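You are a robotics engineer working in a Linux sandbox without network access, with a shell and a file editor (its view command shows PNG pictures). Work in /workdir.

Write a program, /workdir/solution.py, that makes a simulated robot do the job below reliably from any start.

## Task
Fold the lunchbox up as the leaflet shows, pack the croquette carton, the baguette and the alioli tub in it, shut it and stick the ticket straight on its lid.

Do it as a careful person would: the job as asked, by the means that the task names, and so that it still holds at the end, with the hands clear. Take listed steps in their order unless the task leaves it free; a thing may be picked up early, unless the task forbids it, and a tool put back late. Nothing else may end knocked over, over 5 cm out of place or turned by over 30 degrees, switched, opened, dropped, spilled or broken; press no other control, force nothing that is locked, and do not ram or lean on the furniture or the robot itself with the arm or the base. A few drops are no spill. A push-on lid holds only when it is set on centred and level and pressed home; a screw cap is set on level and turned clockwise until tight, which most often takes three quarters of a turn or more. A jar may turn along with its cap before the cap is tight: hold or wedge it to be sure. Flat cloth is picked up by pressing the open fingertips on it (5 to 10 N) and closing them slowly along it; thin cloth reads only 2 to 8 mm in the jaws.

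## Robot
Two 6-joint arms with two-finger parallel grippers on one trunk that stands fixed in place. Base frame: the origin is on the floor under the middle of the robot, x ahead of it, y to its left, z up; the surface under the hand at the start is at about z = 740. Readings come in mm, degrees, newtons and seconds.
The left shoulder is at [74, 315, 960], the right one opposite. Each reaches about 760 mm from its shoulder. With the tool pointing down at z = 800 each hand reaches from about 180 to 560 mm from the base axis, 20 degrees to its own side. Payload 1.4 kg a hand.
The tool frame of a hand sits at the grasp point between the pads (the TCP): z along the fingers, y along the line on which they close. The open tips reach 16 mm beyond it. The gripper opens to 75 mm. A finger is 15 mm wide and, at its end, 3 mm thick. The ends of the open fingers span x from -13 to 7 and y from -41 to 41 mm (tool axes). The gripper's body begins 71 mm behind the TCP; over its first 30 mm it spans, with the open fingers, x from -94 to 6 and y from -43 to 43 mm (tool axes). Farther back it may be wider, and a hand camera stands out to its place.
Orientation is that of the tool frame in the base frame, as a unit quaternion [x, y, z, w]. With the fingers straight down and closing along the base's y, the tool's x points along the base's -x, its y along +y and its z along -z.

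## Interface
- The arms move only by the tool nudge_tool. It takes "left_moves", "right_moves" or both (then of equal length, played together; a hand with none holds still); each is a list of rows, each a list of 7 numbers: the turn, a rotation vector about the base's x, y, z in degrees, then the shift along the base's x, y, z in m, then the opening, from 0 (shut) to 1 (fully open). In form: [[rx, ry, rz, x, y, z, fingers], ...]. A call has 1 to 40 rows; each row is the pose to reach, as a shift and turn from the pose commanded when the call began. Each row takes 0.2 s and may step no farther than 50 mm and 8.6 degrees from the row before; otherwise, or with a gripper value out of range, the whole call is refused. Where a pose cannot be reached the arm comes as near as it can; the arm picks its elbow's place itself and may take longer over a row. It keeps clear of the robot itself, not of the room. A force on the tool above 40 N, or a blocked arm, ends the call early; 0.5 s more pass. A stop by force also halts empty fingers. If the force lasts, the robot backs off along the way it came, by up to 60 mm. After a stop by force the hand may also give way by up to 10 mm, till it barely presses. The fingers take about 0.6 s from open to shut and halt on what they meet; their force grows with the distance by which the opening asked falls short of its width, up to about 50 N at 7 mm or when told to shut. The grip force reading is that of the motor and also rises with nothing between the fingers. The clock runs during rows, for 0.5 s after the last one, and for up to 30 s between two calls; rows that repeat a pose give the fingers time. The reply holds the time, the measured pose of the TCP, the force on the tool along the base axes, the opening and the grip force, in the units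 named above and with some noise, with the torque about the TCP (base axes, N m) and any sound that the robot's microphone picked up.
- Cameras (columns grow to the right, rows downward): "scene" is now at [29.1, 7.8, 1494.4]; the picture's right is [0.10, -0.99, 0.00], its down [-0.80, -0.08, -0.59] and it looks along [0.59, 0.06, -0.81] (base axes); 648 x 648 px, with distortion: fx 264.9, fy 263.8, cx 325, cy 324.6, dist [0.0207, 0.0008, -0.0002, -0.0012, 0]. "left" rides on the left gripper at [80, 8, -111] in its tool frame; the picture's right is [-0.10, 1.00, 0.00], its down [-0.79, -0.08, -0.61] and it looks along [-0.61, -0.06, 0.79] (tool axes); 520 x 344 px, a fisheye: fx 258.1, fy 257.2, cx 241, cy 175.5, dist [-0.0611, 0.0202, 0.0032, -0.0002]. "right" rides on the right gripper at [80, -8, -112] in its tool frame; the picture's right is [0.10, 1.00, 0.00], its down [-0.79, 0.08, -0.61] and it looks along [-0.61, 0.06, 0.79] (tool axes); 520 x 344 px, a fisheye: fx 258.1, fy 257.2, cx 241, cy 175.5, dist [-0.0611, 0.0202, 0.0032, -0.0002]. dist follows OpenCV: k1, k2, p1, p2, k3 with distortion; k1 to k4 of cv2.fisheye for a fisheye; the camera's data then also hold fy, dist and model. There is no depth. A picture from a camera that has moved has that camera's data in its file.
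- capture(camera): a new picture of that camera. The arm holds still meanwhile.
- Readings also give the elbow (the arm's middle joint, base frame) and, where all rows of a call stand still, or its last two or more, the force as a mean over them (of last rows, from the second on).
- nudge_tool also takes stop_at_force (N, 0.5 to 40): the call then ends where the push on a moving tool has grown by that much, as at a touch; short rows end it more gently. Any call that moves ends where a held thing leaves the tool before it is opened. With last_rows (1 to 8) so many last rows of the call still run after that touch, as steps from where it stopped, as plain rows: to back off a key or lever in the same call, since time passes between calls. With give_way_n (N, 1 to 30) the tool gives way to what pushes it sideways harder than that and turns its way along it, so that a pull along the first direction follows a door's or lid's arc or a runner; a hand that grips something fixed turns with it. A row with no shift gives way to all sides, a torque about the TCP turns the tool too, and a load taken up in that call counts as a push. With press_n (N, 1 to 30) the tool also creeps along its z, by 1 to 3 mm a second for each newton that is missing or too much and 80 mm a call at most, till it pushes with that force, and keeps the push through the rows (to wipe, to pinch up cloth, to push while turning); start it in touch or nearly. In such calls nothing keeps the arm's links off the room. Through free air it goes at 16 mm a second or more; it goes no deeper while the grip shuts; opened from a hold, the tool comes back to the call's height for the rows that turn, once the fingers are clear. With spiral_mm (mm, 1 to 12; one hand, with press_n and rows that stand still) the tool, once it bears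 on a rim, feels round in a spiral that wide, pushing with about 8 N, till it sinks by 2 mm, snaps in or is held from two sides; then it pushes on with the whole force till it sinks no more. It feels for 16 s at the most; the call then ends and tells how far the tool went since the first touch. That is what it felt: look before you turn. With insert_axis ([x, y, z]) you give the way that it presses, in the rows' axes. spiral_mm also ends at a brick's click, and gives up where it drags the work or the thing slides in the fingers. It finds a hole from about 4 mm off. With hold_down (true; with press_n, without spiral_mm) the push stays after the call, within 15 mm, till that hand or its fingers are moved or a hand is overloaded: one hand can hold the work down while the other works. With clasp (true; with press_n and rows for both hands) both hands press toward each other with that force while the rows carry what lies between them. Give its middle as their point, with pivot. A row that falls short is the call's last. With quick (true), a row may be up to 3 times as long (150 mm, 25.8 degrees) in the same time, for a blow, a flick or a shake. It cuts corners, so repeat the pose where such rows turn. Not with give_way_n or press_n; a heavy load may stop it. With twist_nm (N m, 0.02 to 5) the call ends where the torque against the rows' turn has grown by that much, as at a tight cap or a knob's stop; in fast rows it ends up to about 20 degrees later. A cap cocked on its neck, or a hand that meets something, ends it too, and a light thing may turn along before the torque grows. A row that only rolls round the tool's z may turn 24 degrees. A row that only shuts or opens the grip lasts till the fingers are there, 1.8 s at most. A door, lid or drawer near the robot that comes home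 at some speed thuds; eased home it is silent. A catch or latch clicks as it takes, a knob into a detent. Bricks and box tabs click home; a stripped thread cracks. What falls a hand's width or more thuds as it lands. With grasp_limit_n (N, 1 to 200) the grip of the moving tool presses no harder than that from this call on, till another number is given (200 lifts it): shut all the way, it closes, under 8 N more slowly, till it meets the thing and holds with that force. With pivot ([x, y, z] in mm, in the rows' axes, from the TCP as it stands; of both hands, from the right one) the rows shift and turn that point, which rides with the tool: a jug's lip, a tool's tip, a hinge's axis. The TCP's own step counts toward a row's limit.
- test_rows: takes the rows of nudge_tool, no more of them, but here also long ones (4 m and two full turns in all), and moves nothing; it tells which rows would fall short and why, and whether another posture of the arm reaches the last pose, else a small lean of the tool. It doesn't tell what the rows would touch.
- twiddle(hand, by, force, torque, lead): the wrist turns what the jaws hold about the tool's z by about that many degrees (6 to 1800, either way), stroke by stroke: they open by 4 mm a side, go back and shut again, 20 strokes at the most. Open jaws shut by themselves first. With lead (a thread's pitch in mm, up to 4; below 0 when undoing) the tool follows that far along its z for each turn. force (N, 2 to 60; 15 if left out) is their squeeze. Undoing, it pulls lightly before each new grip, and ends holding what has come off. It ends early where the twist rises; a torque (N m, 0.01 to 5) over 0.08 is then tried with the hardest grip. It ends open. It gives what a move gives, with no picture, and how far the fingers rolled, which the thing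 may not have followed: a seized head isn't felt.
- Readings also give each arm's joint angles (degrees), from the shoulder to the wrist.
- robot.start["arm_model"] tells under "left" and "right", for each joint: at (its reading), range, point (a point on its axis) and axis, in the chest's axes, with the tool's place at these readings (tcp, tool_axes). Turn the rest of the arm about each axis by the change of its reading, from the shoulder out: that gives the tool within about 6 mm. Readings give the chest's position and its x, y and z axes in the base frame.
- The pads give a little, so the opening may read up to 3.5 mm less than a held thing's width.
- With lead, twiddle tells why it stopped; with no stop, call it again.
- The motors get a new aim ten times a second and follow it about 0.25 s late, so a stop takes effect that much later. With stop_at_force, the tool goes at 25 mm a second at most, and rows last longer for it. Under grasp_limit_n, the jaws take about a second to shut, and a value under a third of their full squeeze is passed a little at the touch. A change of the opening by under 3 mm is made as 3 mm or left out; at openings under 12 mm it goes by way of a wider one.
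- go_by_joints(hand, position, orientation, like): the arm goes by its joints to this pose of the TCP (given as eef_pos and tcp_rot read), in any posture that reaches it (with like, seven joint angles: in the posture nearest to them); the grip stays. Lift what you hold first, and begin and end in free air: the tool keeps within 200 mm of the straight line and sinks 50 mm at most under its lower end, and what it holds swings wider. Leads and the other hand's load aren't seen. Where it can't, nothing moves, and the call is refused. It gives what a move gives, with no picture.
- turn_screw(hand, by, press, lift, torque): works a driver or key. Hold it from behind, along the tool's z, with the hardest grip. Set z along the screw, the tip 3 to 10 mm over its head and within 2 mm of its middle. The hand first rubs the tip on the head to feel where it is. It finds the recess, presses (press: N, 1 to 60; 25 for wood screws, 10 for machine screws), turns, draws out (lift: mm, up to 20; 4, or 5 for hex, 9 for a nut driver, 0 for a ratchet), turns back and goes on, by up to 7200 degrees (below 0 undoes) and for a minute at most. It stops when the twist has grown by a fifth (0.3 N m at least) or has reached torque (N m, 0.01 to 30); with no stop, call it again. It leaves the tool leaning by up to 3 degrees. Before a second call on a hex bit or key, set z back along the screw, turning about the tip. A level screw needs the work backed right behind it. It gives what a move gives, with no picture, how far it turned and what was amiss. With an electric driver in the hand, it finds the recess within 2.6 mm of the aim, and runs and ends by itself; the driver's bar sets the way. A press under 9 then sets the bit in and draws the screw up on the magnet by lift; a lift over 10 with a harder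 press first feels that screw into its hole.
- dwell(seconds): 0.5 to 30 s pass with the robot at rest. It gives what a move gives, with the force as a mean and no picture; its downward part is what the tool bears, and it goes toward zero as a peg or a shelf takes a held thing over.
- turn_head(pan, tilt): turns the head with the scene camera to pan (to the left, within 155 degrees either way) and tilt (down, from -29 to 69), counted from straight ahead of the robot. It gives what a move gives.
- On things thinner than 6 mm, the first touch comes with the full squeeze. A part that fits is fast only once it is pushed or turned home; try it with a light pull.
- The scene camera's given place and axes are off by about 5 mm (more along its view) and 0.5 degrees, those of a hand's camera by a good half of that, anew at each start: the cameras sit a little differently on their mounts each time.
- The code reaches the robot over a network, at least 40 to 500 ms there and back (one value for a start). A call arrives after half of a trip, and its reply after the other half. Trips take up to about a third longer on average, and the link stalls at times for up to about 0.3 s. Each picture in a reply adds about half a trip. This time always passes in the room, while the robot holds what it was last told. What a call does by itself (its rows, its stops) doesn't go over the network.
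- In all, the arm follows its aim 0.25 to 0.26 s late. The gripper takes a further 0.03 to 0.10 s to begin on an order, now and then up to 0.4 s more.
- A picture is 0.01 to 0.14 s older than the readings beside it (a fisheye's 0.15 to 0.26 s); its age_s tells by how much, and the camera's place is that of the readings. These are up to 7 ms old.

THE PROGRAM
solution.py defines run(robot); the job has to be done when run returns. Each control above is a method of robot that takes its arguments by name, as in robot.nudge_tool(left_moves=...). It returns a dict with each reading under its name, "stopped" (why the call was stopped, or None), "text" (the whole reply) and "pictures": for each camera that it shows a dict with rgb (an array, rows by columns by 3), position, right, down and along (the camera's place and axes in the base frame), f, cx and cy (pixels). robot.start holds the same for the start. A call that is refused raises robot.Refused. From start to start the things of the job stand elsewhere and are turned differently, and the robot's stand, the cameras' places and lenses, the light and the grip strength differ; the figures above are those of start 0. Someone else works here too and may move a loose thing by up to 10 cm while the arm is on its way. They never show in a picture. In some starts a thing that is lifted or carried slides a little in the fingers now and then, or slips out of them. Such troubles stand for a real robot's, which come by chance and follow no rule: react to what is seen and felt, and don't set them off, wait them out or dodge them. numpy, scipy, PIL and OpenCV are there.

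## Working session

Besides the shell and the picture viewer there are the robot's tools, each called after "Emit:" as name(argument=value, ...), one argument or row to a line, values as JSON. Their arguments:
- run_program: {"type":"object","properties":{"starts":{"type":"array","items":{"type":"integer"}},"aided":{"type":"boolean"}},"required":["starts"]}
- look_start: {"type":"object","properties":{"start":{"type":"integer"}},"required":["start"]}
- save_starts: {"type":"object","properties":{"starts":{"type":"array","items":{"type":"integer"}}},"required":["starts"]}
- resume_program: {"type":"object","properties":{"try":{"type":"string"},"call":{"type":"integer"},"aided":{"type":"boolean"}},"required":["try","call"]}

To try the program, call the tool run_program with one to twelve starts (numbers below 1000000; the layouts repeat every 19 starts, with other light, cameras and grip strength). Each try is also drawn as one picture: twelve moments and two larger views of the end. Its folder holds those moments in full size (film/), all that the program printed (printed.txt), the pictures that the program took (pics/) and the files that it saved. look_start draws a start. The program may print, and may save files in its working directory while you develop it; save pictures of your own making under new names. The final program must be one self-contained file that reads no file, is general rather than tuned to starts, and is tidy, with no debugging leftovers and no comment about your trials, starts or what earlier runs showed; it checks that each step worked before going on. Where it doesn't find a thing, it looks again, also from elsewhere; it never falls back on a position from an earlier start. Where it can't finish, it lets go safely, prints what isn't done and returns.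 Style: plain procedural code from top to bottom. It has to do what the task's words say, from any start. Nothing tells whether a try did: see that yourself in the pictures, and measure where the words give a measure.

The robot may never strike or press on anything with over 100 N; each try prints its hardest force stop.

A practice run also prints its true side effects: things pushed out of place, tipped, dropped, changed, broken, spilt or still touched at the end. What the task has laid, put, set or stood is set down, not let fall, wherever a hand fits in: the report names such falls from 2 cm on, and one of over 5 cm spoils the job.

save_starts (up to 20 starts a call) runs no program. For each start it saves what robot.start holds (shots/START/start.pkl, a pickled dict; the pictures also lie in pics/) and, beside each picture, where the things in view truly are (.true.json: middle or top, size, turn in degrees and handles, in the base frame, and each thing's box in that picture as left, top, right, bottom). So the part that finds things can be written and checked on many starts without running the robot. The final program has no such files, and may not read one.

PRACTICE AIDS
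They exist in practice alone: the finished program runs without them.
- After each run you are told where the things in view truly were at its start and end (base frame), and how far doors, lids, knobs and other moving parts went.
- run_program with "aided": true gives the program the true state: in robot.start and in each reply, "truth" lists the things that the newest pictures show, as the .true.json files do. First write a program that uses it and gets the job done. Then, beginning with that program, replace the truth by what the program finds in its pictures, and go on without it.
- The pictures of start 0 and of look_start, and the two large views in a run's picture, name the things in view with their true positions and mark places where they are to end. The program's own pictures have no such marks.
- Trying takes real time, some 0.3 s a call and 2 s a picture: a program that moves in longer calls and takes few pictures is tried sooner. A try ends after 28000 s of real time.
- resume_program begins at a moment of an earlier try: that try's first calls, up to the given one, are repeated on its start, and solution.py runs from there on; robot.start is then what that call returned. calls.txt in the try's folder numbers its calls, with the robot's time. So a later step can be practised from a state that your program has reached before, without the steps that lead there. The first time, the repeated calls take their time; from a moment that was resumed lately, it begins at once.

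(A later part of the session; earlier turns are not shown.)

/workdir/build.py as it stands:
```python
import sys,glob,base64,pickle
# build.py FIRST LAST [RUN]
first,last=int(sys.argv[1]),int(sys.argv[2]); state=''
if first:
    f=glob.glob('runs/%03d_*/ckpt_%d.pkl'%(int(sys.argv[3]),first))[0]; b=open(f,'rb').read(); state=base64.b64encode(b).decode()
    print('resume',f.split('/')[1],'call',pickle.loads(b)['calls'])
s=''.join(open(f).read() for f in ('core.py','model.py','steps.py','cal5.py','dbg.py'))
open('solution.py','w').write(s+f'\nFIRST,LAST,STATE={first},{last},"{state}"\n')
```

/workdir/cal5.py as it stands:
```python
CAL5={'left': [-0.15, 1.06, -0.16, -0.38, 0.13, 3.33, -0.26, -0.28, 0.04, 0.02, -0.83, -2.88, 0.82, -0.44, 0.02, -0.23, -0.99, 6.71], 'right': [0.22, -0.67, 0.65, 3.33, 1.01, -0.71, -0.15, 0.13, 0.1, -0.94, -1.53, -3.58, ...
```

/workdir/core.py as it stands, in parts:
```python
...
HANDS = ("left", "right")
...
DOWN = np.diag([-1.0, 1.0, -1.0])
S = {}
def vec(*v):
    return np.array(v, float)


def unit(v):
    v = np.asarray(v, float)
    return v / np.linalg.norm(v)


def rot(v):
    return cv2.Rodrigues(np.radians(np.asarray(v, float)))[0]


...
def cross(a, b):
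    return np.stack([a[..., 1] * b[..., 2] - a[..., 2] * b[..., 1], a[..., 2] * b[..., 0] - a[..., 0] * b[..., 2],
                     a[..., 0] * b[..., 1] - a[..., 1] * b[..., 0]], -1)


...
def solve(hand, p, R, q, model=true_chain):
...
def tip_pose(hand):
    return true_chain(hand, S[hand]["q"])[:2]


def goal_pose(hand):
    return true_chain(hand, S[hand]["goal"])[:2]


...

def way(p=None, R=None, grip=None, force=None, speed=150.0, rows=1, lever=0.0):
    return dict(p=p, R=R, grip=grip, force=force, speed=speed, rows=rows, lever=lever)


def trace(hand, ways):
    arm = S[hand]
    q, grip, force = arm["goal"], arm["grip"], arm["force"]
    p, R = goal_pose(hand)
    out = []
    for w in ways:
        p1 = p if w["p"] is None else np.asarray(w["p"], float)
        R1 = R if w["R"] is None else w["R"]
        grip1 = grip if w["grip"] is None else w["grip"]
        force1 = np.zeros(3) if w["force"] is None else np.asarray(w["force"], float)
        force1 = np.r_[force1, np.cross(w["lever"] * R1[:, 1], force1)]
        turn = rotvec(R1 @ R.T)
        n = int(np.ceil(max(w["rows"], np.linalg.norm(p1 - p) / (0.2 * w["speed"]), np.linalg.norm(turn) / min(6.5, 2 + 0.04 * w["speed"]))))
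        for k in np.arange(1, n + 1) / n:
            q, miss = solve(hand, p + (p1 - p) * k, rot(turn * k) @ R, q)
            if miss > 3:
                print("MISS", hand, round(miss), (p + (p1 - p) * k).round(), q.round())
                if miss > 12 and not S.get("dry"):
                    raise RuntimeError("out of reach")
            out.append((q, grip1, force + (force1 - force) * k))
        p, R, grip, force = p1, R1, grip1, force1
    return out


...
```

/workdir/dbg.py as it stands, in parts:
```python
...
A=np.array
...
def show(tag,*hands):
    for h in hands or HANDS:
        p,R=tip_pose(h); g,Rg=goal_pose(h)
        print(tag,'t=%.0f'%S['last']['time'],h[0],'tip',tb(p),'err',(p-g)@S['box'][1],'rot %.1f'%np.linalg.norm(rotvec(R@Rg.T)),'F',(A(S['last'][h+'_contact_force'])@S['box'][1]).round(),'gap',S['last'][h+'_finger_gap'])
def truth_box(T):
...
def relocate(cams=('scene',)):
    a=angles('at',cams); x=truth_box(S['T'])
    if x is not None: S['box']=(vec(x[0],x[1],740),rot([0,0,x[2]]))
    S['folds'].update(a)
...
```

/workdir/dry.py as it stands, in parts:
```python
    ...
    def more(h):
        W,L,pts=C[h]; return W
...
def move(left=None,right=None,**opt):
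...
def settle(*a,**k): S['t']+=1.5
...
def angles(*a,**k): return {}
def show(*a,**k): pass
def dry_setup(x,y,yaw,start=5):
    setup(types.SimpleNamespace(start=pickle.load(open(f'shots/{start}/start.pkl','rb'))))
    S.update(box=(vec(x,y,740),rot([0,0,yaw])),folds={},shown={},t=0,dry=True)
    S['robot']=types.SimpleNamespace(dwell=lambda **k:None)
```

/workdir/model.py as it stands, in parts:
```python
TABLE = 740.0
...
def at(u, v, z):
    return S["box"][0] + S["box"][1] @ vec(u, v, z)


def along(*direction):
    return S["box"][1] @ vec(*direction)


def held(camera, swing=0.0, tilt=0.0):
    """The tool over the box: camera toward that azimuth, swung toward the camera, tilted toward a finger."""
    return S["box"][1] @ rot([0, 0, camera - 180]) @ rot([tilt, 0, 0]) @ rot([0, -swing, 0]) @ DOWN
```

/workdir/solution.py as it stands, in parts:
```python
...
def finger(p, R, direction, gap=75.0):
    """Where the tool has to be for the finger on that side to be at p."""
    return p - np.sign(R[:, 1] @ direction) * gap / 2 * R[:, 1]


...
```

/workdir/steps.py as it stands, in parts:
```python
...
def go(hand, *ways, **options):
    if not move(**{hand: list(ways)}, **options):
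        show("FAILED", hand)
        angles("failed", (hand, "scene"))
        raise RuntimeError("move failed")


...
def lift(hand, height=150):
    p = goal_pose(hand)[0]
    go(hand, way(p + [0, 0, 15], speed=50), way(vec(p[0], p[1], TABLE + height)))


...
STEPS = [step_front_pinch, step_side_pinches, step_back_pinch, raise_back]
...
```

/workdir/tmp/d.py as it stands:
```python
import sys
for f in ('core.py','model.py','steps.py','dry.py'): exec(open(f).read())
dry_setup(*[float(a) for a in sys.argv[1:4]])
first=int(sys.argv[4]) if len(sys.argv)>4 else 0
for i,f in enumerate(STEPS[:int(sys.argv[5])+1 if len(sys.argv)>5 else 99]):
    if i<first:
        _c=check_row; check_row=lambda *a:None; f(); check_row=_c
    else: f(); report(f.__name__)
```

```bash
cd /workdir
python3 - <<'E'
s=open('steps.py').read()
s+='''

def drag(hand, x, y, yaw):
    """Slides the blank under two fingertips."""
    R, p = held(180), at(0, 0, 3)
    go(hand, way(p + [0, 0, 110], R, 1, speed=220), way(p + [0, 0, 12], speed=100))
    settle(hand, tolerance=2, tries=2)
    go(hand, way(p, speed=15), way(force=[0, 0, -8], rows=3))
    show("down", hand)
    p0, R0 = tip_pose(hand)
    turn = rot([0, 0, yaw]) @ S["box"][1].T
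    goal = vec(x, y, TABLE) + turn @ (p0 - S["box"][0])
    shift = goal - p0
    go(hand, way(goal, turn @ R, force=vec(0, 0, -8) + 3 * shift / max(10, np.linalg.norm(shift)), speed=50), way(force=[0, 0, -8]))
    show("dragged", hand)
    angles("dragged", (hand,))
    lift(hand)


def step_drag():
    drag("right", 400, 0, 0)


STEPS[2:] = [step_drag, handover_test]
'''
open('steps.py','w').write(s)
E
python3 build.py 2 3 14
```

```text
resume 014_start5 call 35
```

Emit:
resume_program(
  try="014_start5",
  call=35,
  aided=true,
)

```text
start 5: the program ran to its end; ended at 157 s after 67 calls; force stops 0; side effects: none; picture: runs/022_start5/film.png
truly, at the start (base frame, mm): lunchbox middle [352.0, 15.0, 741.0], turned -94.0 degrees; croquette carton middle [649.0, 225.0, 756.0], turned -86.0 degrees; lunchbox inside top [356.0, 14.0, 743.0], turned -94.0 degrees; baguette middle [661.0, 354.0, 755.0], turned 151.0 degrees; alioli tub middle [465.0, 390.0, 762.0], turned 42.0 degrees; ticket middle [598.0, -298.0, 815.0], turned -98.0 degrees; lunchbox left inner wall middle [365.0, 218.0, 741.0], turned to 0.0 degrees (shut 90.0, open 0.0); lunchbox right front ear middle [252.0, -107.0, 741.0], turned to -0.0 degrees (shut 90.0, open 0.0); lunchbox left wall top middle [363.0, 184.0, 741.0], turned to 0.0 degrees (shut 90.0, open 0.0); lunchbox left outer wall middle [361.0, 149.0, 741.0], turned to 0.0 degrees (shut 90.0, open 0.0); lunchbox front wall middle [260.0, 21.0, 741.0], turned to 0.0 degrees (shut 90.0, open 0.0); lunchbox right outer wall middle [343.0, -120.0, 741.0], turned to 0.0 degrees (shut 90.0, open 0.0); lunchbox right wall top middle [341.0, -155.0, 741.0], turned to 0.0 degrees (shut 90.0, open 0.0);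 lunchbox left back ear middle [452.0, 136.0, 741.0], turned to 0.0 degrees (shut 90.0, open 0.0); lunchbox left front ear middle [269.0, 148.0, 741.0], turned to -0.0 degrees (shut 90.0, open 0.0); lunchbox right inner wall middle [339.0, -189.0, 741.0], turned to 0.0 degrees (shut 90.0, open 0.0)
truly, at the end (base frame, mm): lunchbox middle [400.0, 5.0, 742.0], turned -93.0 degrees; croquette carton middle [649.0, 225.0, 756.0], turned -86.0 degrees; lunchbox inside top [404.0, 5.0, 743.0], turned -93.0 degrees; alioli tub middle [465.0, 390.0, 762.0], turned 42.0 degrees; ticket middle [598.0, -298.0, 815.0], turned -98.0 degrees; lunchbox left front ear middle [330.0, 136.0, 768.0], turned to 1.1 degrees (shut 90.0, open 0.0); lunchbox right front ear middle [318.0, -119.0, 768.0], turned to 0.0 degrees (shut 90.0, open 0.0); lunchbox front wall middle [323.0, 8.0, 769.0], turned to 61.1 degrees (shut 90.0, open 0.0); lunchbox right inner wall middle [390.0, -197.0, 752.0], turned to 20.1 degrees (shut 90.0, open 0.0); lunchbox left outer wall middle [406.0, 140.0, 742.0], turned to 0.0 degrees (shut 90.0, open 0.0); lunchbox right wall top middle [392.0, -165.0, 742.0], turned to 0.0 degrees (shut 90.0, open 0.0); lunchbox left wall top middle [408.0, 174.0, 742.0], turned to 0.3 degrees (shut 90.0, open 0.0); lunchbox right outer wall middle [393.0, -130.0, 742.0], turned to 0.0 degrees (shut 90.0, open 0.0); lunchbox left inner wall middle [409.0, 207.0, 752.0], turned to 20.4 degrees (shut 90.0, open 0.0); lunchbox left back ear middle [497.0, 128.0, 742.0], turned to 1.2 degrees (shut 90.0, open 0.0); lunchbox back wall middle [493.0, 0.0, 742.0], turned to -0.0 degrees (shut 90.0, open 0.0)
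truly, parts that move: lunchbox left inner wall turns from 90 (shut) to 0 (open) degrees: 0 at the start, 0 to 21 on the way, 20.4 at the end; lunchbox right front ear turns from 90 (shut) to 0 (open) degrees: -0 at the start, -0 to -0 on the way, 0 at the end; lunchbox left wall top turns from 90 (shut) to 0 (open) degrees: 0 at the start, 0 to 1.2 on the way, 0.3 at the end; lunchbox left outer wall turns from 90 (shut) to 0 (open) degrees: 0 at the start, 0 to 1 on the way, 0 at the end; lunchbox front wall turns from 90 (shut) to 0 (open) degrees: 0 at the start, 0 to 111.4 on the way, 61.1 at the end; lunchbox right outer wall turns from 90 (shut) to 0 (open) degrees: 0 at the start, 0 to 0.7 on the way, 0 at the end; lunchbox right wall top turns from 90 (shut) to 0 (open) degrees: 0 at the start, 0 to 0.4 on the way, 0 at the end; lunchbox left back ear turns from 90 (shut) to 0 (open) degrees: 0 at the start, 0 to 1.4 on the way, 1.2 at the end
  0.3   0.1] rot 1.7 F [-3.  0. 10.] gap 75.0
  ## dragged #42 [379.    4.   -2.8]  front=12 LI=21 LT=1
===== 3 handover_test call 43
  ## at #44 [379.6   3.   -2.6]  front=12 LI=21 LT=1
  ## 39 #54 [380.1   3.   -2.8]  front=52 LI=21 LT=1 RI=21 RO=1
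shut t=96 l tip [-83.5  85.1   4.6] err [-9.5  7.1  0.2] rot 3.7 F [-3.  1. 26.] gap 44.1
  ## taken #62 [380.1   3.   -2.8]  front=52 LI=21 LT=1 RI=21 RO=1
shut t=100 l tip [-62.3  84.6   4.3] err [-4.3  6.6  0.3] rot 2.6 F [-4.  1. 26.] gap 2.4
  ## 90 #65 [379.3   3.   -2.7]  front=91 LI=21 LT=1 RI=21
open t=102 l tip [-103.5   86.9    2.5] err [-14.5   8.9  -2.1] rot 3.2 F [-1.  1. 27.] gap 69.9
  ## rest #67 [379.1   3.   -2.8]  front=46 LI=21 LT=1 RI=21
  ## rest #69 [379.6   2.9  -3. ]  front=46 LI=21 LT=1 RI=21
shut t=111 l tip [-62.5  84.7   4.4] err [-4.5  6.7  0.3] rot 2.7 F [-3.  1. 26.] gap 2.1
  ## 90 #72 [379.3   3.   -2.7]  front=92 LI=21 LT=1 RI=21
top t=112 l tip [-60.8  84.7   4.3] err [-3.9  6.7 -0.5] rot 2.7 F [-6.  1. 24.] gap 2.7
  ## top #74 [379.3   3.   -2.7]  front=102 LI=21 LT=1 RI=21
open t=116 l tip [-103.3   86.7    2.5] err [-14.3   8.7  -2.1] rot 3.2 F [-2.  1. 27.] gap 69.9
  ## rest #77 [379.1   3.   -2.8]  front=53 LBE=1 LI=21 LO=1 LT=1 RI=21
  ## rest #79 [379.1   3.   -2.8]  front=53 LBE=1 LI=21 LO=1 LT=1 RI=21
shut t=126 l tip [-62.5  84.2   4.4] err [-4.5  6.2  0.3] rot 2.2 F [-3.  1. 26.] gap 2.1
  ## 90 #82 [379.3   3.   -2.7]  front=91 LBE=1 LI=21 LO=1 LT=1 RI=21
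top t=128 l tip [-33.9  78.3   3.7] err [22.7  0.3 -1.8] rot 7.7 F [-7.  0. 24.] gap 3.3
  ## top #84 [404.   -5.   -3.9]  front=109 LBE=1 LI=21 LO=1 LT=1 RI=20
open t=132 l tip [-77.1  81.    3.3] err [11.9  3.  -1.4] rot 2.2 F [ 8. -1. 20.] gap 69.3
  ## rest #87 [402.6  -4.1  -4.1]  front=58 LBE=1 LI=21 LO=1 LT=1 RI=20
  ## rest #89 [402.6  -4.1  -4.1]  front=58 LBE=1 LI=21 LO=1 LT=1 RI=20
shut t=142 l tip [-44.8  82.2   4.2] err [13.2  4.2  0.1] rot 3.4 F [-3.  1. 22.] gap 2.4
  ## 90 #92 [398.3  -3.3  -3.2]  front=87 LBE=1 LI=21 LT=1 RI=20
top t=144 l tip [-12.4  76.6   3.8] err [44.  -1.4 -2.1] rot 12.4 F [-7.  1. 27.] gap 5.1
  ## top #94 [424.3 -11.7  -5. ] tilt 1 front=111 LBE=1 LFE=1 LI=20 LO=1 RI=20
open t=148 l tip [-62.6  79.6   4.7] err [26.4  1.6  0. ] rot 5.0 F [ 8.  1. 19.] gap 68.7
  ## rest #97 [411.4  -7.6  -3.1]  front=61 LBE=1 LFE=1 LI=20 LO=1 RI=20
  ## rest #99 [411.4  -7.6  -3.1]  front=61 LBE=1 LFE=1 LI=20 LO=1 RI=20
  ## at #102 [399.6   5.1  -2.6]  front=61 LBE=1 LFE=1 LI=20 RI=20
```

```bash
cd /workdir
python3 - <<'E'
s=open('core.py').read()
s=s.replace("speed=150.0, rows=1, lever=0.0):","speed=150.0, rows=1, lever=0.0, torque=None):").replace("rows=rows, lever=lever)","rows=rows, lever=lever, torque=torque)")
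s=s.replace('''np.cross(w["lever"] * R1[:, 1], force1)]''','''np.cross(w["lever"] * R1[:, 1], force1) + (0 if w["torque"] is None else 1000 * np.asarray(w["torque"], float))]''')
open('core.py','w').write(s)
s=open('dbg.py').read()
s=s.replace("""'gap',S['last'][h+'_finger_gap'])""","""'M',(100*A(S['last'][h+'_moment'])@S['box'][1]).round(),'gap',S['last'][h+'_finger_gap'])""")
open('dbg.py','w').write(s)
s=open('steps.py').read()
s+='''

def creep_test():
    outward = along(-1, 0, 0)
    sign = np.sign(outward @ held(90)[:, 1])

    def pressed(tilt, gap, grip=None, press=15, moment=0.0, **k):
        R = held(90, 0, sign * tilt)
        return way(at(-59, 0, 4) + sign * gap / 2 * R[:, 1], R, grip=grip, force=vec(0, 0, -press), lever=-sign * gap / 2, torque=along(0, moment, 0), **k)

    def rest():
        go("left", pressed(0, 3, moment=0.2), *[pressed(0, g, g / 75) for g in (20, 35, 50, 60)])
        angles("rest", ("left",))
        go("left", *[pressed(0, g, g / 75) for g in (45, 30, 15)], pressed(0, 3, 0, rows=3), grasp_limit_n=50)

    w = pressed(0, 60)
    go("left", way(w["p"] + along(5, 0, 110), w["R"], 0.8, speed=220), way(w["p"] + along(5, 0, 12), speed=100))
    settle("left")
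    go("left", way(w["p"], speed=15), pressed(0, 60, rows=3))
    go("left", *[pressed(0, g, g / 75) for g in (45, 30, 15)], pressed(0, 3, 0, rows=3), grasp_limit_n=50)
    rest()
    for hold in (30, 90):
        go("left", pressed(18, 3, moment=0.5))
        show("top", "left")
        angles("top", ("left",))
        for _ in range(hold // 30):
            S["robot"].dwell(seconds=30)
        rest()
    for _ in range(8):
        go("left", pressed(18, 3, moment=0.5), way(rows=2), pressed(-15, 3, moment=0.1))
    rest()
    for tilt in (15, 20, 25, 30, 35):
        go("left", pressed(tilt, 3, moment=0.7))
        show("top", "left")
        angles("top %d" % tilt, ("left",))
    rest()
    go("left", way(grip=0.8, rows=4))
    lift("left")


STEPS.append(creep_test)
'''
open('steps.py','w').write(s)
E
python3 build.py 4 4 22
```

```text
resume 022_start5 call 101
```

Emit:
resume_program(
  try="022_start5",
  call=101,
  aided=true,
)

```text
start 5: the program crashed; ended at 334 s after 41 calls; force stops 0; side effects: menu box is still touched; menu box front is still touched; picture: runs/023_start5/film.png
truly, at the start (base frame, mm): lunchbox middle [352.0, 15.0, 741.0], turned -94.0 degrees; croquette carton middle [649.0, 225.0, 756.0], turned -86.0 degrees; lunchbox inside top [356.0, 14.0, 743.0], turned -94.0 degrees; baguette middle [661.0, 354.0, 755.0], turned 151.0 degrees; alioli tub middle [465.0, 390.0, 762.0], turned 42.0 degrees; ticket middle [598.0, -298.0, 815.0], turned -98.0 degrees; lunchbox left inner wall middle [365.0, 218.0, 741.0], turned to 0.0 degrees (shut 90.0, open 0.0); lunchbox right front ear middle [252.0, -107.0, 741.0], turned to -0.0 degrees (shut 90.0, open 0.0); lunchbox left wall top middle [363.0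, 184.0, 741.0], turned to 0.0 degrees (shut 90.0, open 0.0); lunchbox left outer wall middle [361.0, 149.0, 741.0], turned to 0.0 degrees (shut 90.0, open 0.0); lunchbox front wall middle [260.0, 21.0, 741.0], turned to 0.0 degrees (shut 90.0, open 0.0); lunchbox right outer wall middle [343.0, -120.0, 741.0], turned to 0.0 degrees (shut 90.0, open 0.0); lunchbox right wall top middle [341.0, -155.0, 741.0], turned to 0.0 degrees (shut 90.0, open 0.0); lunchbox left back ear middle [452.0, 136.0, 741.0], turned to 0.0 degrees (shut 90.0, open 0.0); lunchbox left front ear middle [269.0, 148.0, 741.0], turned to -0.0 degrees (shut 90.0, open 0.0); lunchbox right inner wall middle [339.0, -189.0, 741.0], turned to 0.0 degrees (shut 90.0, open 0.0)
truly, at the end (base frame, mm): lunchbox middle [402.0, 8.0, 742.0], turned -91.0 degrees; croquette carton middle [649.0, 225.0, 756.0], turned -86.0 degrees; lunchbox inside top [406.0, 8.0, 743.0], turned -91.0 degrees; baguette middle [661.0, 354.0, 755.0], turned 151.0 degrees; alioli tub middle [465.0, 390.0, 762.0], turned 42.0 degrees; ticket middle [598.0, -298.0, 815.0], turned -98.0 degrees; lunchbox front wall middle [351.0, 9.0, 771.0], turned to 108.8 degrees (shut 90.0, open 0.0); lunchbox right front ear middle [349.0, -119.0, 770.0], turned to 0.0 degrees (shut 90.0, open 0.0); lunchbox left front ear middle [352.0, 136.0, 770.0], turned to 0.7 degrees (shut 90.0, open 0.0); lunchbox right outer wall middle [400.0, -127.0, 742.0], turned to 0.5 degrees (shut 90.0, open 0.0); lunchbox left outer wall middle [404.0, 143.0, 742.0], turned to 0.5 degrees (shut 90.0, open 0.0); lunchbox back wall middle [495.0, 7.0, 741.0], turned to 0.1 degrees (shut 90.0, open 0.0); lunchbox right wall top middle [400.0, -162.0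, 742.0], turned to -0.0 degrees (shut 90.0, open 0.0); lunchbox right inner wall middle [399.0, -194.0, 753.0], turned to 20.0 degrees (shut 90.0, open 0.0); lunchbox right back ear middle [492.0, -121.0, 742.0], turned to 0.4 degrees (shut 90.0, open 0.0); lunchbox left back ear middle [496.0, 134.0, 742.0], turned to 0.7 degrees (shut 90.0, open 0.0)
truly, parts that move: lunchbox left inner wall turns from 90 (shut) to 0 (open) degrees: 0 at the start, 0 to 21 on the way, 20.4 at the end; lunchbox right front ear turns from 90 (shut) to 0 (open) degrees: -0 at the start, -0 to -0 on the way, 0 at the end; lunchbox left wall top turns from 90 (shut) to 0 (open) degrees: 0 at the start, 0 to 1.2 on the way, 0.2 at the end; lunchbox left outer wall turns from 90 (shut) to 0 (open) degrees: 0 at the start, 0 to 0.8 on the way, 0.5 at the end; lunchbox front wall turns from 90 (shut) to 0 (open) degrees: 0 at the start, 0 to 114.5 on the way, 108.8 at the end; lunchbox right outer wall turns from 90 (shut) to 0 (open) degrees: 0 at the start, 0 to 0.7 on the way, 0.5 at the end; lunchbox right wall top turns from 90 (shut) to 0 (open) degrees: 0 at the start, 0 to 0.4 on the way, -0 at the end; lunchbox left back ear turns from 90 (shut) to 0 (open) degrees: 0 at the start, 0 to 1.4 on the way, 0.7 at the end
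===== 4 creep_test call 101
  ## at #102 [398.4   5.1  -2.6]  front=62 LBE=1 LFE=1 LI=20 RI=20
  ## rest #110 [395.8   4.   -2.1]  front=62 LFE=1 LI=20 RI=20
top t=169 l tip [-64.7  -2.2   1.1] err [-4.3 -2.2 -3.4] rot 1.3 F [-8.  2. 17.] M [  -0. -152.    7.] gap 2.4
  ## top #113 [394.4  -0.4  -2. ]  front=104 LBE=1 LFE=1 RI=20
  ## rest #116 [394.2   0.   -2.8]  front=62 LFE=1 LI=20 RI=20
top t=205 l tip [-63.5  -4.5   1. ] err [-3.  -4.5 -3.4] rot 1.2 F [-7.  2. 15.] M [ -31. -144.    9.] gap 2.4
  ## top #119 [395.   -2.4  -2.2]  front=104 LBE=1 LFE=1 RI=20
  ## rest #124 [395.4  -1.6  -3.1]  front=62 LFE=1 LI=20 RI=20
  ## rest #135 [391.   18.   -2.8]  front=62 LFE=1 LI=20 RI=20
top t=332 l tip [-70.2   7.6   1.5] err [-9.7  7.6 -2.9] rot 2.6 F [-6.  3. 15.] M [ -25. -136.    1.] gap 2.4
  ## top 15 #138 [389.2  14.   -1.7]  front=103 LFE=1 RI=20
top t=333 l tip [-63.4   4.1   1.3] err [-3.   4.1 -3.2] rot 2.4 F [-7.  2. 16.] M [ -25. -165.    7.] gap 2.4
  ## top 20 #140 [395.8  10.4  -1.2]  front=106 LFE=1 RI=20
top t=334 l tip [-56.8   1.6   1.5] err [ 3.6  1.6 -3.1] rot 3.4 F [-7.  2. 16.] M [   4. -185.   19.] gap 2.7
  ## top 25 #142 [402.2   8.   -0.7]  front=109 LFE=1 RI=20
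MISS left 35 [338.   8. 745.] [ 43.  80.  30.  86.  70. -57.]
Traceback (most recent call last):
  File "solution.py", line 598, in run
    STEPS[i]()
    ~~~~~~~~^^
  File "solution.py", line 537, in creep_test
    go("left", pressed(tilt, 3, moment=0.7))
    ~~^^^^^^^^^^^^^^^^^^^^^^^^^^^^^^^^^^^^^^
  File "solution.py", line 290, in go
    if not move(**{hand: list(ways)}, **options):
           ~~~~^^^^^^^^^^^^^^^^^^^^^^^^^^^^^^^^^
  File "solution.py", line 200, in move
    steps = {h: trace(h, w) for h, w in zip(HANDS, (left, right)) if w}
                ~~~~~^^^^^^
  File "solution.py", line 176, in trace
    raise RuntimeError("out of reach")
RuntimeError: out of reach
```

```bash
cd /workdir
cat > tmp/r.py <<'E'
import sys
for f in ('core.py','model.py','dry.py'): exec(open(f).read())
dry_setup(400,0,0)
def ok(h,p,R):
    best=None
    for q0 in (S[h]['at'],A([-20,30,90,30,90,0.])*[1 if h=='left' else -1,1,1,1,1,1]):
        q,m=solve(h,p,R,q0.copy())
        if best is None or m<best[1]: best=(q,m)
    return best
print(S['right']['limits'].T, S['left']['limits'].T)
for x in (340,370,400):
  S['box']=(vec(x,0,740),np.eye(3)); print('x',x)
  for name,u in (('back ear',88),('front ear',-88)):
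    for h in HANDS:
      for sw in (-10,0,15):
        out=[]
        for t in (0,30,45,55,60):
            R=held(180,sw,-t); q,m=ok(h,at(u,-92,3)-30*R[:,1],R); out.append('%d'%m)
        print(' ',name,'R',h,'swing',sw,out,q.round())
  for u,z,ps in ((95,30,(-40,-30,-20,-10,0)),(40,40,(50,60,70)),(-95,30,(20,30,40)),(-40,40,(-20,-30,-40,-50))):
    print('  grip ear',u,[(p,'%d'%ok('right',at(u,-100,z),held(180,p,0))[1]) for p in ps])
  for sw in (-25,-35,-42): q,m=ok('right',at(0,-90,50),held(90,sw,0)); print('  rails',sw,'%d'%m,q.round())
E
python3 tmp/r.py
```

```text
[[-148.  -88.    2.  -88.    2. -118.]
 [ 173.  118.  175.   88.  178.  118.]] [[-148.  -88.    2.  -88.    2. -118.]
 [ 173.  118.  175.   88.  178.  118.]]
x 340
  back ear R left swing -10 ['57', '3', '0', '0', '0'] [30. 69. 68. 14. 34. 40.]
  back ear R left swing 0 ['41', '0', '0', '0', '0'] [31. 61. 87. -9. 42. 50.]
  back ear R left swing 15 ['7', '0', '0', '0', '0'] [ 34.  55. 105. -34.  57.  60.]
  back ear R right swing -10 ['0', '45', '98', '116', '125'] [ 38.  90.  11.  86. 126.  56.]
  back ear R right swing 0 ['0', '0', '67', '107', '122'] [ 41.  92.   8.  86. 132.  55.]
  back ear R right swing 15 ['0', '0', '0', '64', '65'] [ 44.  93.  12.  86. 142.  52.]
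  front ear R left swing -10 ['0', '0', '0', '0', '0'] [ 44.  48. 121. -32.  43.  58.]
  front ear R left swing 0 ['0', '0', '0', '0', '0'] [ 46.  45. 130. -47.  53.  65.]
  front ear R left swing 15 ['0', '0', '0', '0', '0'] [ 52.  44. 140. -64.  72.  71.]
  front ear R right swing -10 ['0', '0', '0', '66', '141'] [ 52.  80.  44.  86. 113.  70.]
  front ear R right swing 0 ['0', '0', '0', '28', '77'] [ 56.  73.  61.  86. 119.  71.]
  front ear R right swing 15 ['0', '0', '0', '0', '20'] [ 62.  67.  75.  86. 128.  73.]
  grip ear 95 [(-40, '90'), (-30, '56'), (-20, '42'), (-10, '0'), (0, '0')]
  grip ear 40 [(50, '0'), (60, '0'), (70, '0')]
  grip ear -95 [(20, '0'), (30, '0'), (40, '0')]
  grip ear -40 [(-20, '0'), (-30, '0'), (-40, '0'), (-50, '85')]
  rails -25 0 [ 18.  23. 131.  18.  66. 110.]
  rails -35 0 [ 14.  26. 134.  10.  56. 107.]
  rails -42 0 [ 11.  30. 135.   5.  49. 105.]
x 370
  back ear R left swing -10 ['79', '21', '0', '0', '0'] [29. 76. 52. 24. 34. 38.]
  back ear R left swing 0 ['51', '0', '0', '0', '0'] [29. 65. 76. -2. 41. 48.]
  back ear R left swing 15 ['19', '0', '0', '0', '0'] [ 32.  58.  96. -28.  55.  59.]
  back ear R right swing -10 ['0', '54', '92', '114', '124'] [ 37.  92.   7.  86. 129.  54.]
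  back ear R right swing 0 ['0', '22', '67', '85', '89'] [ 39.  91.  12.  86. 134.  50.]
  back ear R right swing 15 ['0', '0', '6', '51', '71'] [ 42.  94.   9.  86. 143.  48.]
  front ear R left swing -10 ['0', '0', '0', '0', '0'] [ 41.  50. 114. -25.  41.  55.]
  front ear R left swing 0 ['0', '0', '0', '0', '0'] [ 43.  47. 125. -41.  51.  62.]
  front ear R left swing 15 ['0', '0', '0', '0', '0'] [ 48.  45. 136. -59.  69.  69.]
  front ear R right swing -10 ['0', '0', '7', '114', '200'] [ 49.  88.  17.  86. 116.  68.]
  front ear R right swing 0 ['0', '0', '0', '48', '116'] [ 53.  79.  46.  86. 122.  69.]
  front ear R right swing 15 ['0', '0', '0', '0', '29'] [ 58.  69.  69.  86. 131.  70.]
  grip ear 95 [(-40, '90'), (-30, '65'), (-20, '35'), (-10, '14'), (0, '0')]
  grip ear 40 [(50, '0'), (60, '0'), (70, '0')]
  grip ear -95 [(20, '0'), (30, '0'), (40, '0')]
  grip ear -40 [(-20, '0'), (-30, '0'), (-40, '45'), (-50, '133')]
  rails -25 0 [ 17.  27. 123.  22.  66. 108.]
  rails -35 0 [ 12.  30. 126.  15.  56. 105.]
  rails -42 0 [ 10.  34. 127.  10.  49. 103.]
x 400
  back ear R left swing -10 ['96', '40', '17', '5', '0'] [27. 92. 19. 44. 33. 35.]
  back ear R left swing 0 ['73', '11', '0', '0', '0'] [28. 71. 63.  7. 40. 46.]
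  back ear R left swing 15 ['36', '0', '0', '0', '0'] [ 30.  62.  87. -22.  53.  57.]
  back ear R right swing -10 ['11', '52', '84', '106', '115'] [ 35.  93.   4.  86. 130.  50.]
  back ear R right swing 0 ['0', '26', '61', '82', '92'] [ 37.  93.   8.  86. 136.  49.]
  back ear R right swing 15 ['0', '0', '16', '47', '60'] [ 40.  95.   7.  86. 144.  44.]
  front ear R left swing -10 ['5', '0', '0', '0', '0'] [ 38.  52. 107. -18.  39.  51.]
  front ear R left swing 0 ['0', '0', '0', '0', '0'] [ 40.  49. 118. -35.  48.  59.]
  front ear R left swing 15 ['0', '0', '0', '0', '0'] [ 45.  46. 130. -54.  66.  67.]
  front ear R right swing -10 ['0', '0', '36', '170', '171'] [ 46.  89.  15.  86. 118.  66.]
  front ear R right swing 0 ['0', '0', '0', '81', '189'] [ 50.  90.  14.  86. 124.  66.]
  front ear R right swing 15 ['0', '0', '0', '0', '41'] [ 55.  72.  61.  86. 134.  67.]
  grip ear 95 [(-40, '92'), (-30, '67'), (-20, '42'), (-10, '16'), (0, '0')]
  grip ear 40 [(50, '0'), (60, '0'), (70, '0')]
  grip ear -95 [(20, '0'), (30, '0'), (40, '0')]
  grip ear -40 [(-20, '0'), (-30, '6'), (-40, '127'), (-50, '131')]
  rails -25 0 [ 15.  32. 115.  26.  66. 107.]
  rails -35 0 [ 11.  35. 118.  20.  56. 104.]
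  rails -42 0 [  9.  38. 119.  15.  49. 102.]
```

```bash
cd /workdir && cp steps.py tmp/steps_old1.py && cat > steps.py <<'E'


SIDE = {"left": 1, "right": -1}
OTHER = {"left": "right", "right": "left"}


def go(hand, *ways, **options):
    if not move(**{hand: list(ways)}, **options):
        show("FAILED", hand)
        angles("failed", (hand, "scene"))
        raise RuntimeError("move failed")


def sin(a):
    return np.sin(np.radians(a))


def cos(a):
    return np.cos(np.radians(a))


def gap_of(hand, expected):
    if S.get("dry"):
        S[hand]["grip"] = expected / 75
        return expected
    return S["last"][hand + "_finger_gap"] + 2


def park(hand):
    p = goal_pose(hand)[0]
    go(hand, way(vec(p[0], p[1], max(p[2], 900)), speed=200), way(vec(280, SIDE[hand] * 340, 960), rot([0, -5, 0]) @ DOWN, speed=250))


def land(hand, p, R, grip, height=110):
    go(hand, way(p + [0, 0, height], R, grip, speed=250), way(p + [0, 0, 12], speed=120))
    settle(hand)
    go(hand, way(p, speed=15))


def lift(hand, height=130, R=None):
    p = goal_pose(hand)[0]
    go(hand, way(p + [0, 0, 15], speed=50), way(vec(p[0], p[1], TABLE + height), R))


def drag(hand, x, y, yaw, u=0.0):
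    """Slides the blank under two fingertips."""
    R = held(180)
    land(hand, at(u, 0, 3), R, 1)
    go(hand, way(force=[0, 0, -10], rows=3))
    p0, R0 = tip_pose(hand)
    turn = rot([0, 0, yaw]) @ S["box"][1].T
    goal = vec(x, y, TABLE) + turn @ (p0 - S["box"][0])
    goal[2] = TABLE + 3
    shift = goal - p0
    go(hand, way(force=vec(0, 0, -10) + 5 * unit(shift)), way(goal, turn @ R, force=vec(0, 0, -10) + 5 * unit(shift), speed=50), way(force=[0, 0, -8]))
    show("dragged", hand)
    lift(hand)
    relocate((hand,))


def stance(hand, u, v, outward, camera, swing):
    """One fingertip stands on the card at (u, v); the other is on the side of the flap."""
    outward = along(*outward, 0)
    return dict(hand=hand, foot=at(u, v, 3 + 4 * abs(sin(swing))), sign=np.sign(outward @ held(camera)[:, 1]), camera=camera, swing=swing, outward=outward)


def standing(st, tilt, gap, grip=None, press=20, **options):
    R = held(st["camera"], st["swing"], st["sign"] * tilt)
    return way(st["foot"] + st["sign"] * gap / 2 * R[:, 1], R, grip, vec(0, 0, -press), lever=-st["sign"] * gap / 2, **options)


def stand(st, tilt, gap=75, press=20):
    w = standing(st, tilt, gap)
    land(st["hand"], w["p"], w["R"], gap / 75)
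    go(st["hand"], standing(st, tilt, gap, press=press, rows=4))


def refoot(st, gap):
    p, R = tip_pose(st["hand"])
    st["foot"][:2] += 0.7 * (p - st["sign"] * gap / 2 * R[:, 1] - st["foot"])[:2]


def pinch(st, name, length, inset, top, strength):
    """Squeezes the flap's edge and tips the hand about the standing finger."""
    hand, rest = st["hand"], S["folds"].get(name, 0)
    tilt, press = (-1.5, 20) if rest < 8 else (1, 8 + 12 * strength)
    reach = inset + length * cos(rest)
    go(hand, standing(st, tilt, reach, 0, press, rows=6), grasp_limit_n=12 if rest < 8 else 4 + 5 * strength)
    gap = gap_of(hand, reach)
    show("shut", hand)
    refoot(st, gap)
    shrink = inset * np.tan(np.radians(rest + 8))
    tilts = [t for t in ([-0.5, 0.5, 1.5, 3, 5, 7.5] if rest < 8 else [5]) + list(np.arange(11, top, 4.5)) + [top]]
    for low, high, squeeze in ((-5, 13, 12 * strength ** 0.5), (13, 30, 8 * strength ** 0.5), (30, 90, 5.5 * strength ** 0.5)):
        go(hand, *[standing(st, t, gap - inset * (1 - cos(t)) - shrink * sin(t), press=press if t < 13 else 8 + 12 * strength) for t in tilts if low < t <= high], grasp_limit_n=squeeze)
    show("top", hand)
    angles("top", (hand,))
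    S["folds"][name] = max(rest, 0.55 * (rest + top - 3))


def unpinch(st, top, press=12):
    go(st["hand"], standing(st, top, 75, 1, press, rows=3), standing(st, 3, 75, 1, press), grasp_limit_n=200)


def step_place():
    drag("right", 340, 0, 0)


def step_inner_walls():
    for hand in ("right", "left"):
        s = SIDE[hand]
        park(OTHER[hand])
        st = stance(hand, 0, s * 165, (0, s), 180, 8)
        stand(st, -1.5)
        pinch(st, hand + " inner", 61.2, 8, 46, 1.0)
        unpinch(st, 46)
        lift(hand)
        relocate((hand,))


def fold_ear(hand, end, swing):
    s, name = -SIDE[hand], OTHER[hand] + (" back ear" if end > 0 else " front ear")
    st = stance(hand, end * 87, s * 91, (0, s), 180, swing)
    stand(st, -1.5)
    for _ in range(2):
        pinch(st, name, 56.7, 8, 55, 0.35)
        unpinch(st, 55)
        S["folds"].update(angles("rest", (hand,)))
    lift(hand)
    relocate((hand,))


def step_back_ears():
    for hand in ("left", "right"):
        park(OTHER[hand])
        fold_ear(hand, 1, 22)


def clamp(st, length, rest, inset=3):
    """Closes the upright jaws on a flap that stands at 45 degrees or more."""
    gap = inset + length * cos(rest)
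    go(st["hand"], *[standing(st, 1, g, g / 75) for g in np.arange(gap, 12, -12)], standing(st, 1, 3, 0, rows=4), grasp_limit_n=50)


def step_back_wall():
    park("left")
    hand, s = "right", -1

    def on_ear(angle, pitch, grip=None, moment=0.0, press=0.0, **options):
        S["folds"]["back"] = angle
        a, b = 30, 16
        p = at(61.5 + a * cos(angle) - b * sin(angle), s * 99.8, 1.5 + a * sin(angle) + b * cos(angle))
        return way(p, held(180, pitch), grip, vec(0, 0, -press), torque=along(0, -moment, 0), **options)

    st = stance(hand, 90, s * 93, (0, s), 180, 0)
    stand(st, 1, 60, 12)
    clamp(st, 56.7, S["folds"]["right back ear"], 7)
    show("clamped", hand)
    angles("clamped", (hand,))
    S["folds"]["right back ear"] = 90
    go(hand, way(grip=12 / 75, rows=4), on_ear(0, -3, speed=40))
    rest = 0
    for _ in range(3):
        go(hand, way(grip=0, rows=5))
        top = min(rest + 61, 95)
        go(hand, *[on_ear(a, a - rest - 3, moment=0.006 * a, press=4, speed=60) for a in np.linspace(rest, top, 12)[1:]])
        show("top", hand)
        angles("top", (hand,))
        new = 0.55 * (top - 8)
        go(hand, *[on_ear(a, a - rest - 3, press=2, speed=60) for a in np.linspace(top, new, 6)[1:]], way(grip=12 / 75, rows=4), on_ear(new, -3, speed=60))
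        rest = angles("rest", (hand,)).get("back", new)
    go(hand, way(grip=0.3, rows=3), way(goal_pose(hand)[0] + along(-20, 0, 70)), way(at(0, -100, 150)))
    S["folds"]["right back ear"] = 46


STEPS = [step_place, step_inner_walls, step_back_ears, step_back_wall]
E
python3 - <<'E'
s=open('dry.py').read()
s=s.replace("def show(*a,**k): pass","def show(*a,**k): pass\ndef relocate(*a,**k): pass")
open('dry.py','w').write(s)
E
python3 tmp/d.py 340 0 0
```

```text
== step_place t=11 r:[43 25 71 46 90 43]..[44 51 86 69 90 43]
== step_inner_walls t=56 l:[-9 -6 88 18 89 -9]..[ 39  52 127  73 130  46] r:[-9 -6 84 18 89 -9]..[ 39  52 127  71 130  46]
     left left outer 3 finger [ -0. 189.  28.]
     left left inner 7 finger [ -0. 201.   9.]
     right right outer 3 finger [  -0. -189.   28.]
     right right inner 7 finger [  -0. -201.    9.]
MISS left 13 [ 427. -128.  854.] [ 52.  74.  12.  79. 108.  49.]
MISS left 28 [ 422. -122.  827.] [ 52.  83.   4.  83. 108.  49.]
MISS left 80 [ 424. -124.  803.] [ 52.  89.   4.  85. 108.  49.]
MISS left 320 [ 425. -126.  779.] [ 52. 116.   4.  86. 108.  50.]
MISS left 305 [ 427. -128.  756.] [ 52. 116.   4.  86. 108.  50.]
MISS left 4 [308.  23. 565.] [ 52. 107.  20.  79. 108.  50.]
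MISS left 4 [310.  21. 567.] [ 52. 106.  20.  79. 108.  50.]
MISS left 5 [311.  19. 569.] [ 52. 106.  20.  79. 108.  50.]
MISS left 5 [312.  18. 571.] [ 52. 106.  20.  79. 108.  50.]
MISS left 6 [314.  16. 573.] [ 52. 105.  20.  79. 108.  49.]
MISS left 7 [315.  14. 575.] [ 52. 105.  20.  79. 108.  49.]
MISS left 8 [316.  13. 577.] [ 52. 105.  20.  79. 108.  49.]
MISS left 8 [318.  11. 579.] [ 52. 104.  20.  79. 108.  49.]
MISS left 9 [319.   9. 581.] [ 52. 104.  20.  79. 108.  49.]
MISS left 10 [320.   7. 583.] [ 52. 104.  20.  79. 108.  49.]
MISS left 11 [322.   6. 585.] [ 52. 103.  20.  79. 108.  49.]
MISS left 12 [323.   4. 587.] [ 52. 103.  20.  79. 108.  49.]
MISS left 12 [324.   2. 589.] [ 52. 103.  20.  79. 108.  49.]
MISS left 13 [326.   0. 591.] [ 52. 103.  20.  79. 108.  49.]
MISS left 14 [327.  -1. 593.] [ 52. 102.  20.  79. 108.  49.]
MISS left 15 [328.  -3. 595.] [ 52. 102.  20.  79. 108.  49.]
MISS left 16 [330.  -5. 597.] [ 52. 102.  20.  79. 108.  49.]
MISS left 17 [331.  -6. 599.] [ 52. 101.  20.  79. 108.  49.]
MISS left 17 [333.  -8. 601.] [ 52. 101.  20.  79. 108.  49.]
MISS left 18 [334. -10. 603.] [ 52. 101.  20.  79. 108.  49.]
MISS left 19 [335. -12. 605.] [ 52. 101.  20.  79. 108.  49.]
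MISS left 20 [337. -13. 607.] [ 52. 100.  20.  79. 108.  49.]
MISS left 21 [338. -15. 609.] [ 52. 100.  20.  79. 108.  49.]
MISS left 22 [339. -17. 612.] [ 52. 100.  20.  79. 108.  49.]
MISS left 22 [341. -18. 614.] [ 52.  99.  20.  79. 108.  49.]
MISS left 23 [342. -20. 616.] [ 52.  99.  20.  79. 108.  49.]
MISS left 24 [343. -22. 618.] [ 52.  99.  20.  79. 108.  49.]
MISS left 25 [345. -24. 620.] [ 52.  99.  20.  79. 108.  49.]
MISS left 26 [346. -25. 622.] [ 52.  98.  20.  79. 108.  49.]
MISS left 27 [347. -27. 624.] [ 52.  98.  20.  79. 108.  49.]
MISS left 28 [349. -29. 626.] [ 52.  98.  20.  79. 108.  49.]
MISS left 29 [350. -30. 628.] [ 52.  98.  20.  79. 108.  49.]
MISS left 30 [351. -32. 630.] [ 52.  97.  20.  79. 108.  49.]
MISS left 31 [353. -34. 632.] [ 52.  97.  20.  79. 108.  49.]
MISS left 31 [354. -36. 634.] [ 52.  97.  20.  79. 108.  49.]
MISS left 32 [355. -37. 636.] [ 52.  96.  20.  79. 108.  49.]
MISS left 33 [357. -39. 638.] [ 52.  96.  20.  79. 108.  49.]
MISS left 34 [358. -41. 640.] [ 52.  96.  20.  79. 108.  49.]
MISS left 35 [360. -42. 642.] [ 52.  96.  20.  79. 108.  49.]
MISS left 36 [361. -44. 644.] [ 52.  95.  20.  79. 108.  49.]
MISS left 37 [362. -46. 646.] [ 52.  95.  20.  79. 108.  49.]
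MISS left 38 [364. -48. 648.] [ 52.  95.  20.  79. 108.  49.]
MISS left 39 [365. -49. 650.] [ 52.  95.  20.  79. 108.  49.]
MISS left 40 [366. -51. 652.] [ 52.  94.  20.  79. 108.  49.]
MISS left 41 [368. -53. 654.] [ 52.  94.  20.  79. 108.  49.]
MISS left 42 [369. -55. 656.] [ 52.  94.  20.  79. 108.  49.]
MISS left 43 [370. -56. 658.] [ 52.  94.  20.  79. 108.  49.]
MISS left 44 [372. -58. 660.] [ 52.  93.  20.  79. 108.  49.]
MISS left 45 [373. -60. 662.] [ 52.  93.  20.  79. 108.  49.]
MISS left 46 [374. -61. 664.] [ 52.  93.  20.  79. 108.  49.]
MISS left 47 [376. -63. 666.] [ 52.  93.  20.  79. 108.  48.]
MISS left 48 [377. -65. 668.] [ 52.  92.  20.  79. 108.  48.]
MISS left 49 [378. -67. 670.] [ 52.  92.  20.  79. 108.  48.]
MISS left 50 [380. -68. 672.] [ 52.  92.  20.  79. 108.  48.]
MISS left 52 [381. -70. 674.] [ 52.  92.  20.  79. 108.  48.]
MISS left 53 [382. -72. 677.] [ 52.  91.  20.  79. 108.  48.]
MISS left 54 [384. -73. 679.] [ 52.  91.  20.  79. 108.  48.]
MISS left 55 [385. -75. 681.] [ 52.  91.  20.  79. 108.  48.]
MISS left 56 [387. -77. 683.] [ 52.  91.  20.  79. 108.  48.]
MISS left 57 [388. -79. 685.] [ 52.  90.  20.  79. 108.  48.]
MISS left 58 [389. -80. 687.] [ 52.  90.  20.  79. 108.  48.]
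MISS left 59 [391. -82. 689.] [ 52.  90.  20.  79. 108.  48.]
MISS left 61 [392. -84. 691.] [ 52.  90.  20.  79. 108.  48.]
MISS left 62 [393. -85. 693.] [ 52.  89.  20.  79. 108.  48.]
MISS left 63 [395. -87. 695.] [ 52.  89.  20.  79. 108.  48.]
MISS left 64 [396. -89. 697.] [ 52.  89.  20.  79. 108.  48.]
MISS left 65 [397. -91. 699.] [ 52.  89.  20.  79. 108.  48.]
MISS left 67 [399. -92. 701.] [ 52.  89.  20.  79. 108.  48.]
MISS left 68 [400. -94. 703.] [ 52.  88.  20.  79. 108.  48.]
MISS left 69 [401. -96. 705.] [ 52.  88.  20.  79. 108.  48.]
MISS left 70 [403. -98. 707.] [ 52.  88.  20.  79. 108.  48.]
MISS left 72 [404. -99. 709.] [ 52.  88.  20.  79. 108.  48.]
MISS left 73 [ 405. -101.  711.] [ 52.  87.  20.  79. 108.  48.]
MISS left 74 [ 407. -103.  713.] [ 52.  87.  20.  79. 108.  48.]
MISS left 75 [ 408. -104.  715.] [ 52.  87.  20.  79. 108.  48.]
MISS left 77 [ 409. -106.  717.] [ 52.  87.  20.  79. 108.  48.]
MISS left 78 [ 411. -108.  719.] [ 52.  87.  20.  79. 108.  48.]
MISS left 79 [ 412. -110.  721.] [ 52.  86.  20.  79. 108.  48.]
MISS left 81 [ 414. -111.  723.] [ 52.  86.  20.  79. 108.  48.]
MISS left 82 [ 415. -113.  725.] [ 52.  86.  20.  79. 108.  48.]
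MISS left 83 [ 416. -115.  727.] [ 52.  86.  20.  79. 108.  48.]
MISS left 85 [ 418. -116.  729.] [ 52.  85.  20.  79. 108.  48.]
MISS left 86 [ 419. -118.  731.] [ 52.  85.  20.  79. 108.  48.]
MISS left 87 [ 420. -120.  733.] [ 52.  85.  20.  79. 108.  48.]
MISS left 89 [ 422. -122.  735.] [ 52.  85.  20.  79. 108.  48.]
MISS left 90 [ 423. -123.  737.] [ 52.  85.  20.  79. 108.  48.]
MISS left 92 [ 424. -125.  739.] [ 52.  84.  20.  79. 108.  48.]
MISS left 93 [ 426. -127.  741.] [ 52.  84.  20.  79. 108.  47.]
MISS left 94 [ 427. -128.  744.] [ 52.  84.  20.  79. 108.  47.]
MISS left 8 [ 427. -128.  870.] [ 51.  69.  19.  75. 105.  49.]
MISS left 9 [ 423. -123.  900.] [ 51.  66.  19.  78. 105.  49.]
MISS right 15 [427. 128. 854.] [ 52.  75.  10.  80. 108.  49.]
MISS right 19 [421. 120. 826.] [ 52.  82.   4.  82. 108.  49.]
MISS right 52 [423. 123. 803.] [ 52.  87.   4.  83. 108.  49.]
MISS right 73 [425. 126. 779.] [ 52.  91.   4.  82. 108.  49.]
MISS right 70 [427. 128. 756.] [ 52.  94.   4.  79. 108.  49.]
MISS right 4 [404.  99. 715.] [ 52.  85.  20.  71. 108.  49.]
MISS right 6 [405. 101. 717.] [ 52.  85.  20.  71. 108.  49.]
MISS right 8 [407. 103. 719.] [ 52.  85.  20.  71. 108.  49.]
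MISS right 10 [408. 104. 721.] [ 52.  85.  20.  71. 108.  49.]
MISS right 12 [410. 106. 722.] [ 52.  84.  20.  71. 108.  49.]
MISS right 13 [411. 108. 724.] [ 52.  84.  20.  71. 108.  49.]
MISS right 15 [412. 110. 726.] [ 52.  84.  20.  71. 108.  49.]
MISS right 17 [414. 112. 728.] [ 52.  84.  20.  71. 108.  49.]
MISS right 19 [415. 114. 729.] [ 52.  84.  20.  71. 108.  49.]
MISS right 21 [417. 115. 731.] [ 52.  83.  20.  71. 108.  49.]
MISS right 22 [418. 117. 733.] [ 52.  83.  20.  71. 108.  49.]
MISS right 24 [420. 119. 735.] [ 52.  83.  20.  71. 108.  49.]
MISS right 26 [421. 121. 736.] [ 52.  83.  20.  71. 108.  49.]
MISS right 28 [423. 123. 738.] [ 52.  83.  20.  71. 108.  49.]
MISS right 29 [424. 125. 740.] [ 52.  83.  20.  71. 108.  49.]
MISS right 31 [426. 127. 742.] [ 52.  82.  20.  71. 108.  49.]
MISS right 33 [427. 128. 744.] [ 52.  82.  20.  71. 108.  49.]
MISS right 8 [427. 128. 870.] [ 51.  69.  19.  75. 105.  49.]
== step_back_ears t=146 r:[ -9  -6   4 -35  67  -9]..[ 52  94 112  83 108  61] l:[ -9  -6   4 -35  67  -9]..[ 52 116 111  86 108  61]
     right table -20 finger [ 59.  93. -30.]
     left base 0 wrist [ -39.   31. -185.]
     left front 0 cam [ -13.   -1. -137.]
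     left back 0 rail [  -3.  -13. -120.]
     left right back ear 0 rail [ 12. -32. -89.]
     left right outer 0 wrist [ -39.   31. -185.]
     right base 0 finger [ 59.  93. -30.]
     right back 0 finger [ 59.  93. -30.]
     right left back ear 0 finger [ 59.  93. -30.]
     right left outer 0 finger [57. 90. -8.]
     left table -192 finger [ -39.   31. -185.]
== step_back_wall t=199 l:[ -9  -6 110  71  89  -9]..[ -9  -6 110  71  89  -9] r:[ 23  23  46 -43  88  23]..[ 46  57 147  68 127  45]
     right back 8 finger [  70. -100.   34.]
     right lid 0 finger [  70. -100.   34.]
     right right back ear 0 finger [  90. -111.    3.]
     right right wing 0 finger [  70. -100.   34.]
```

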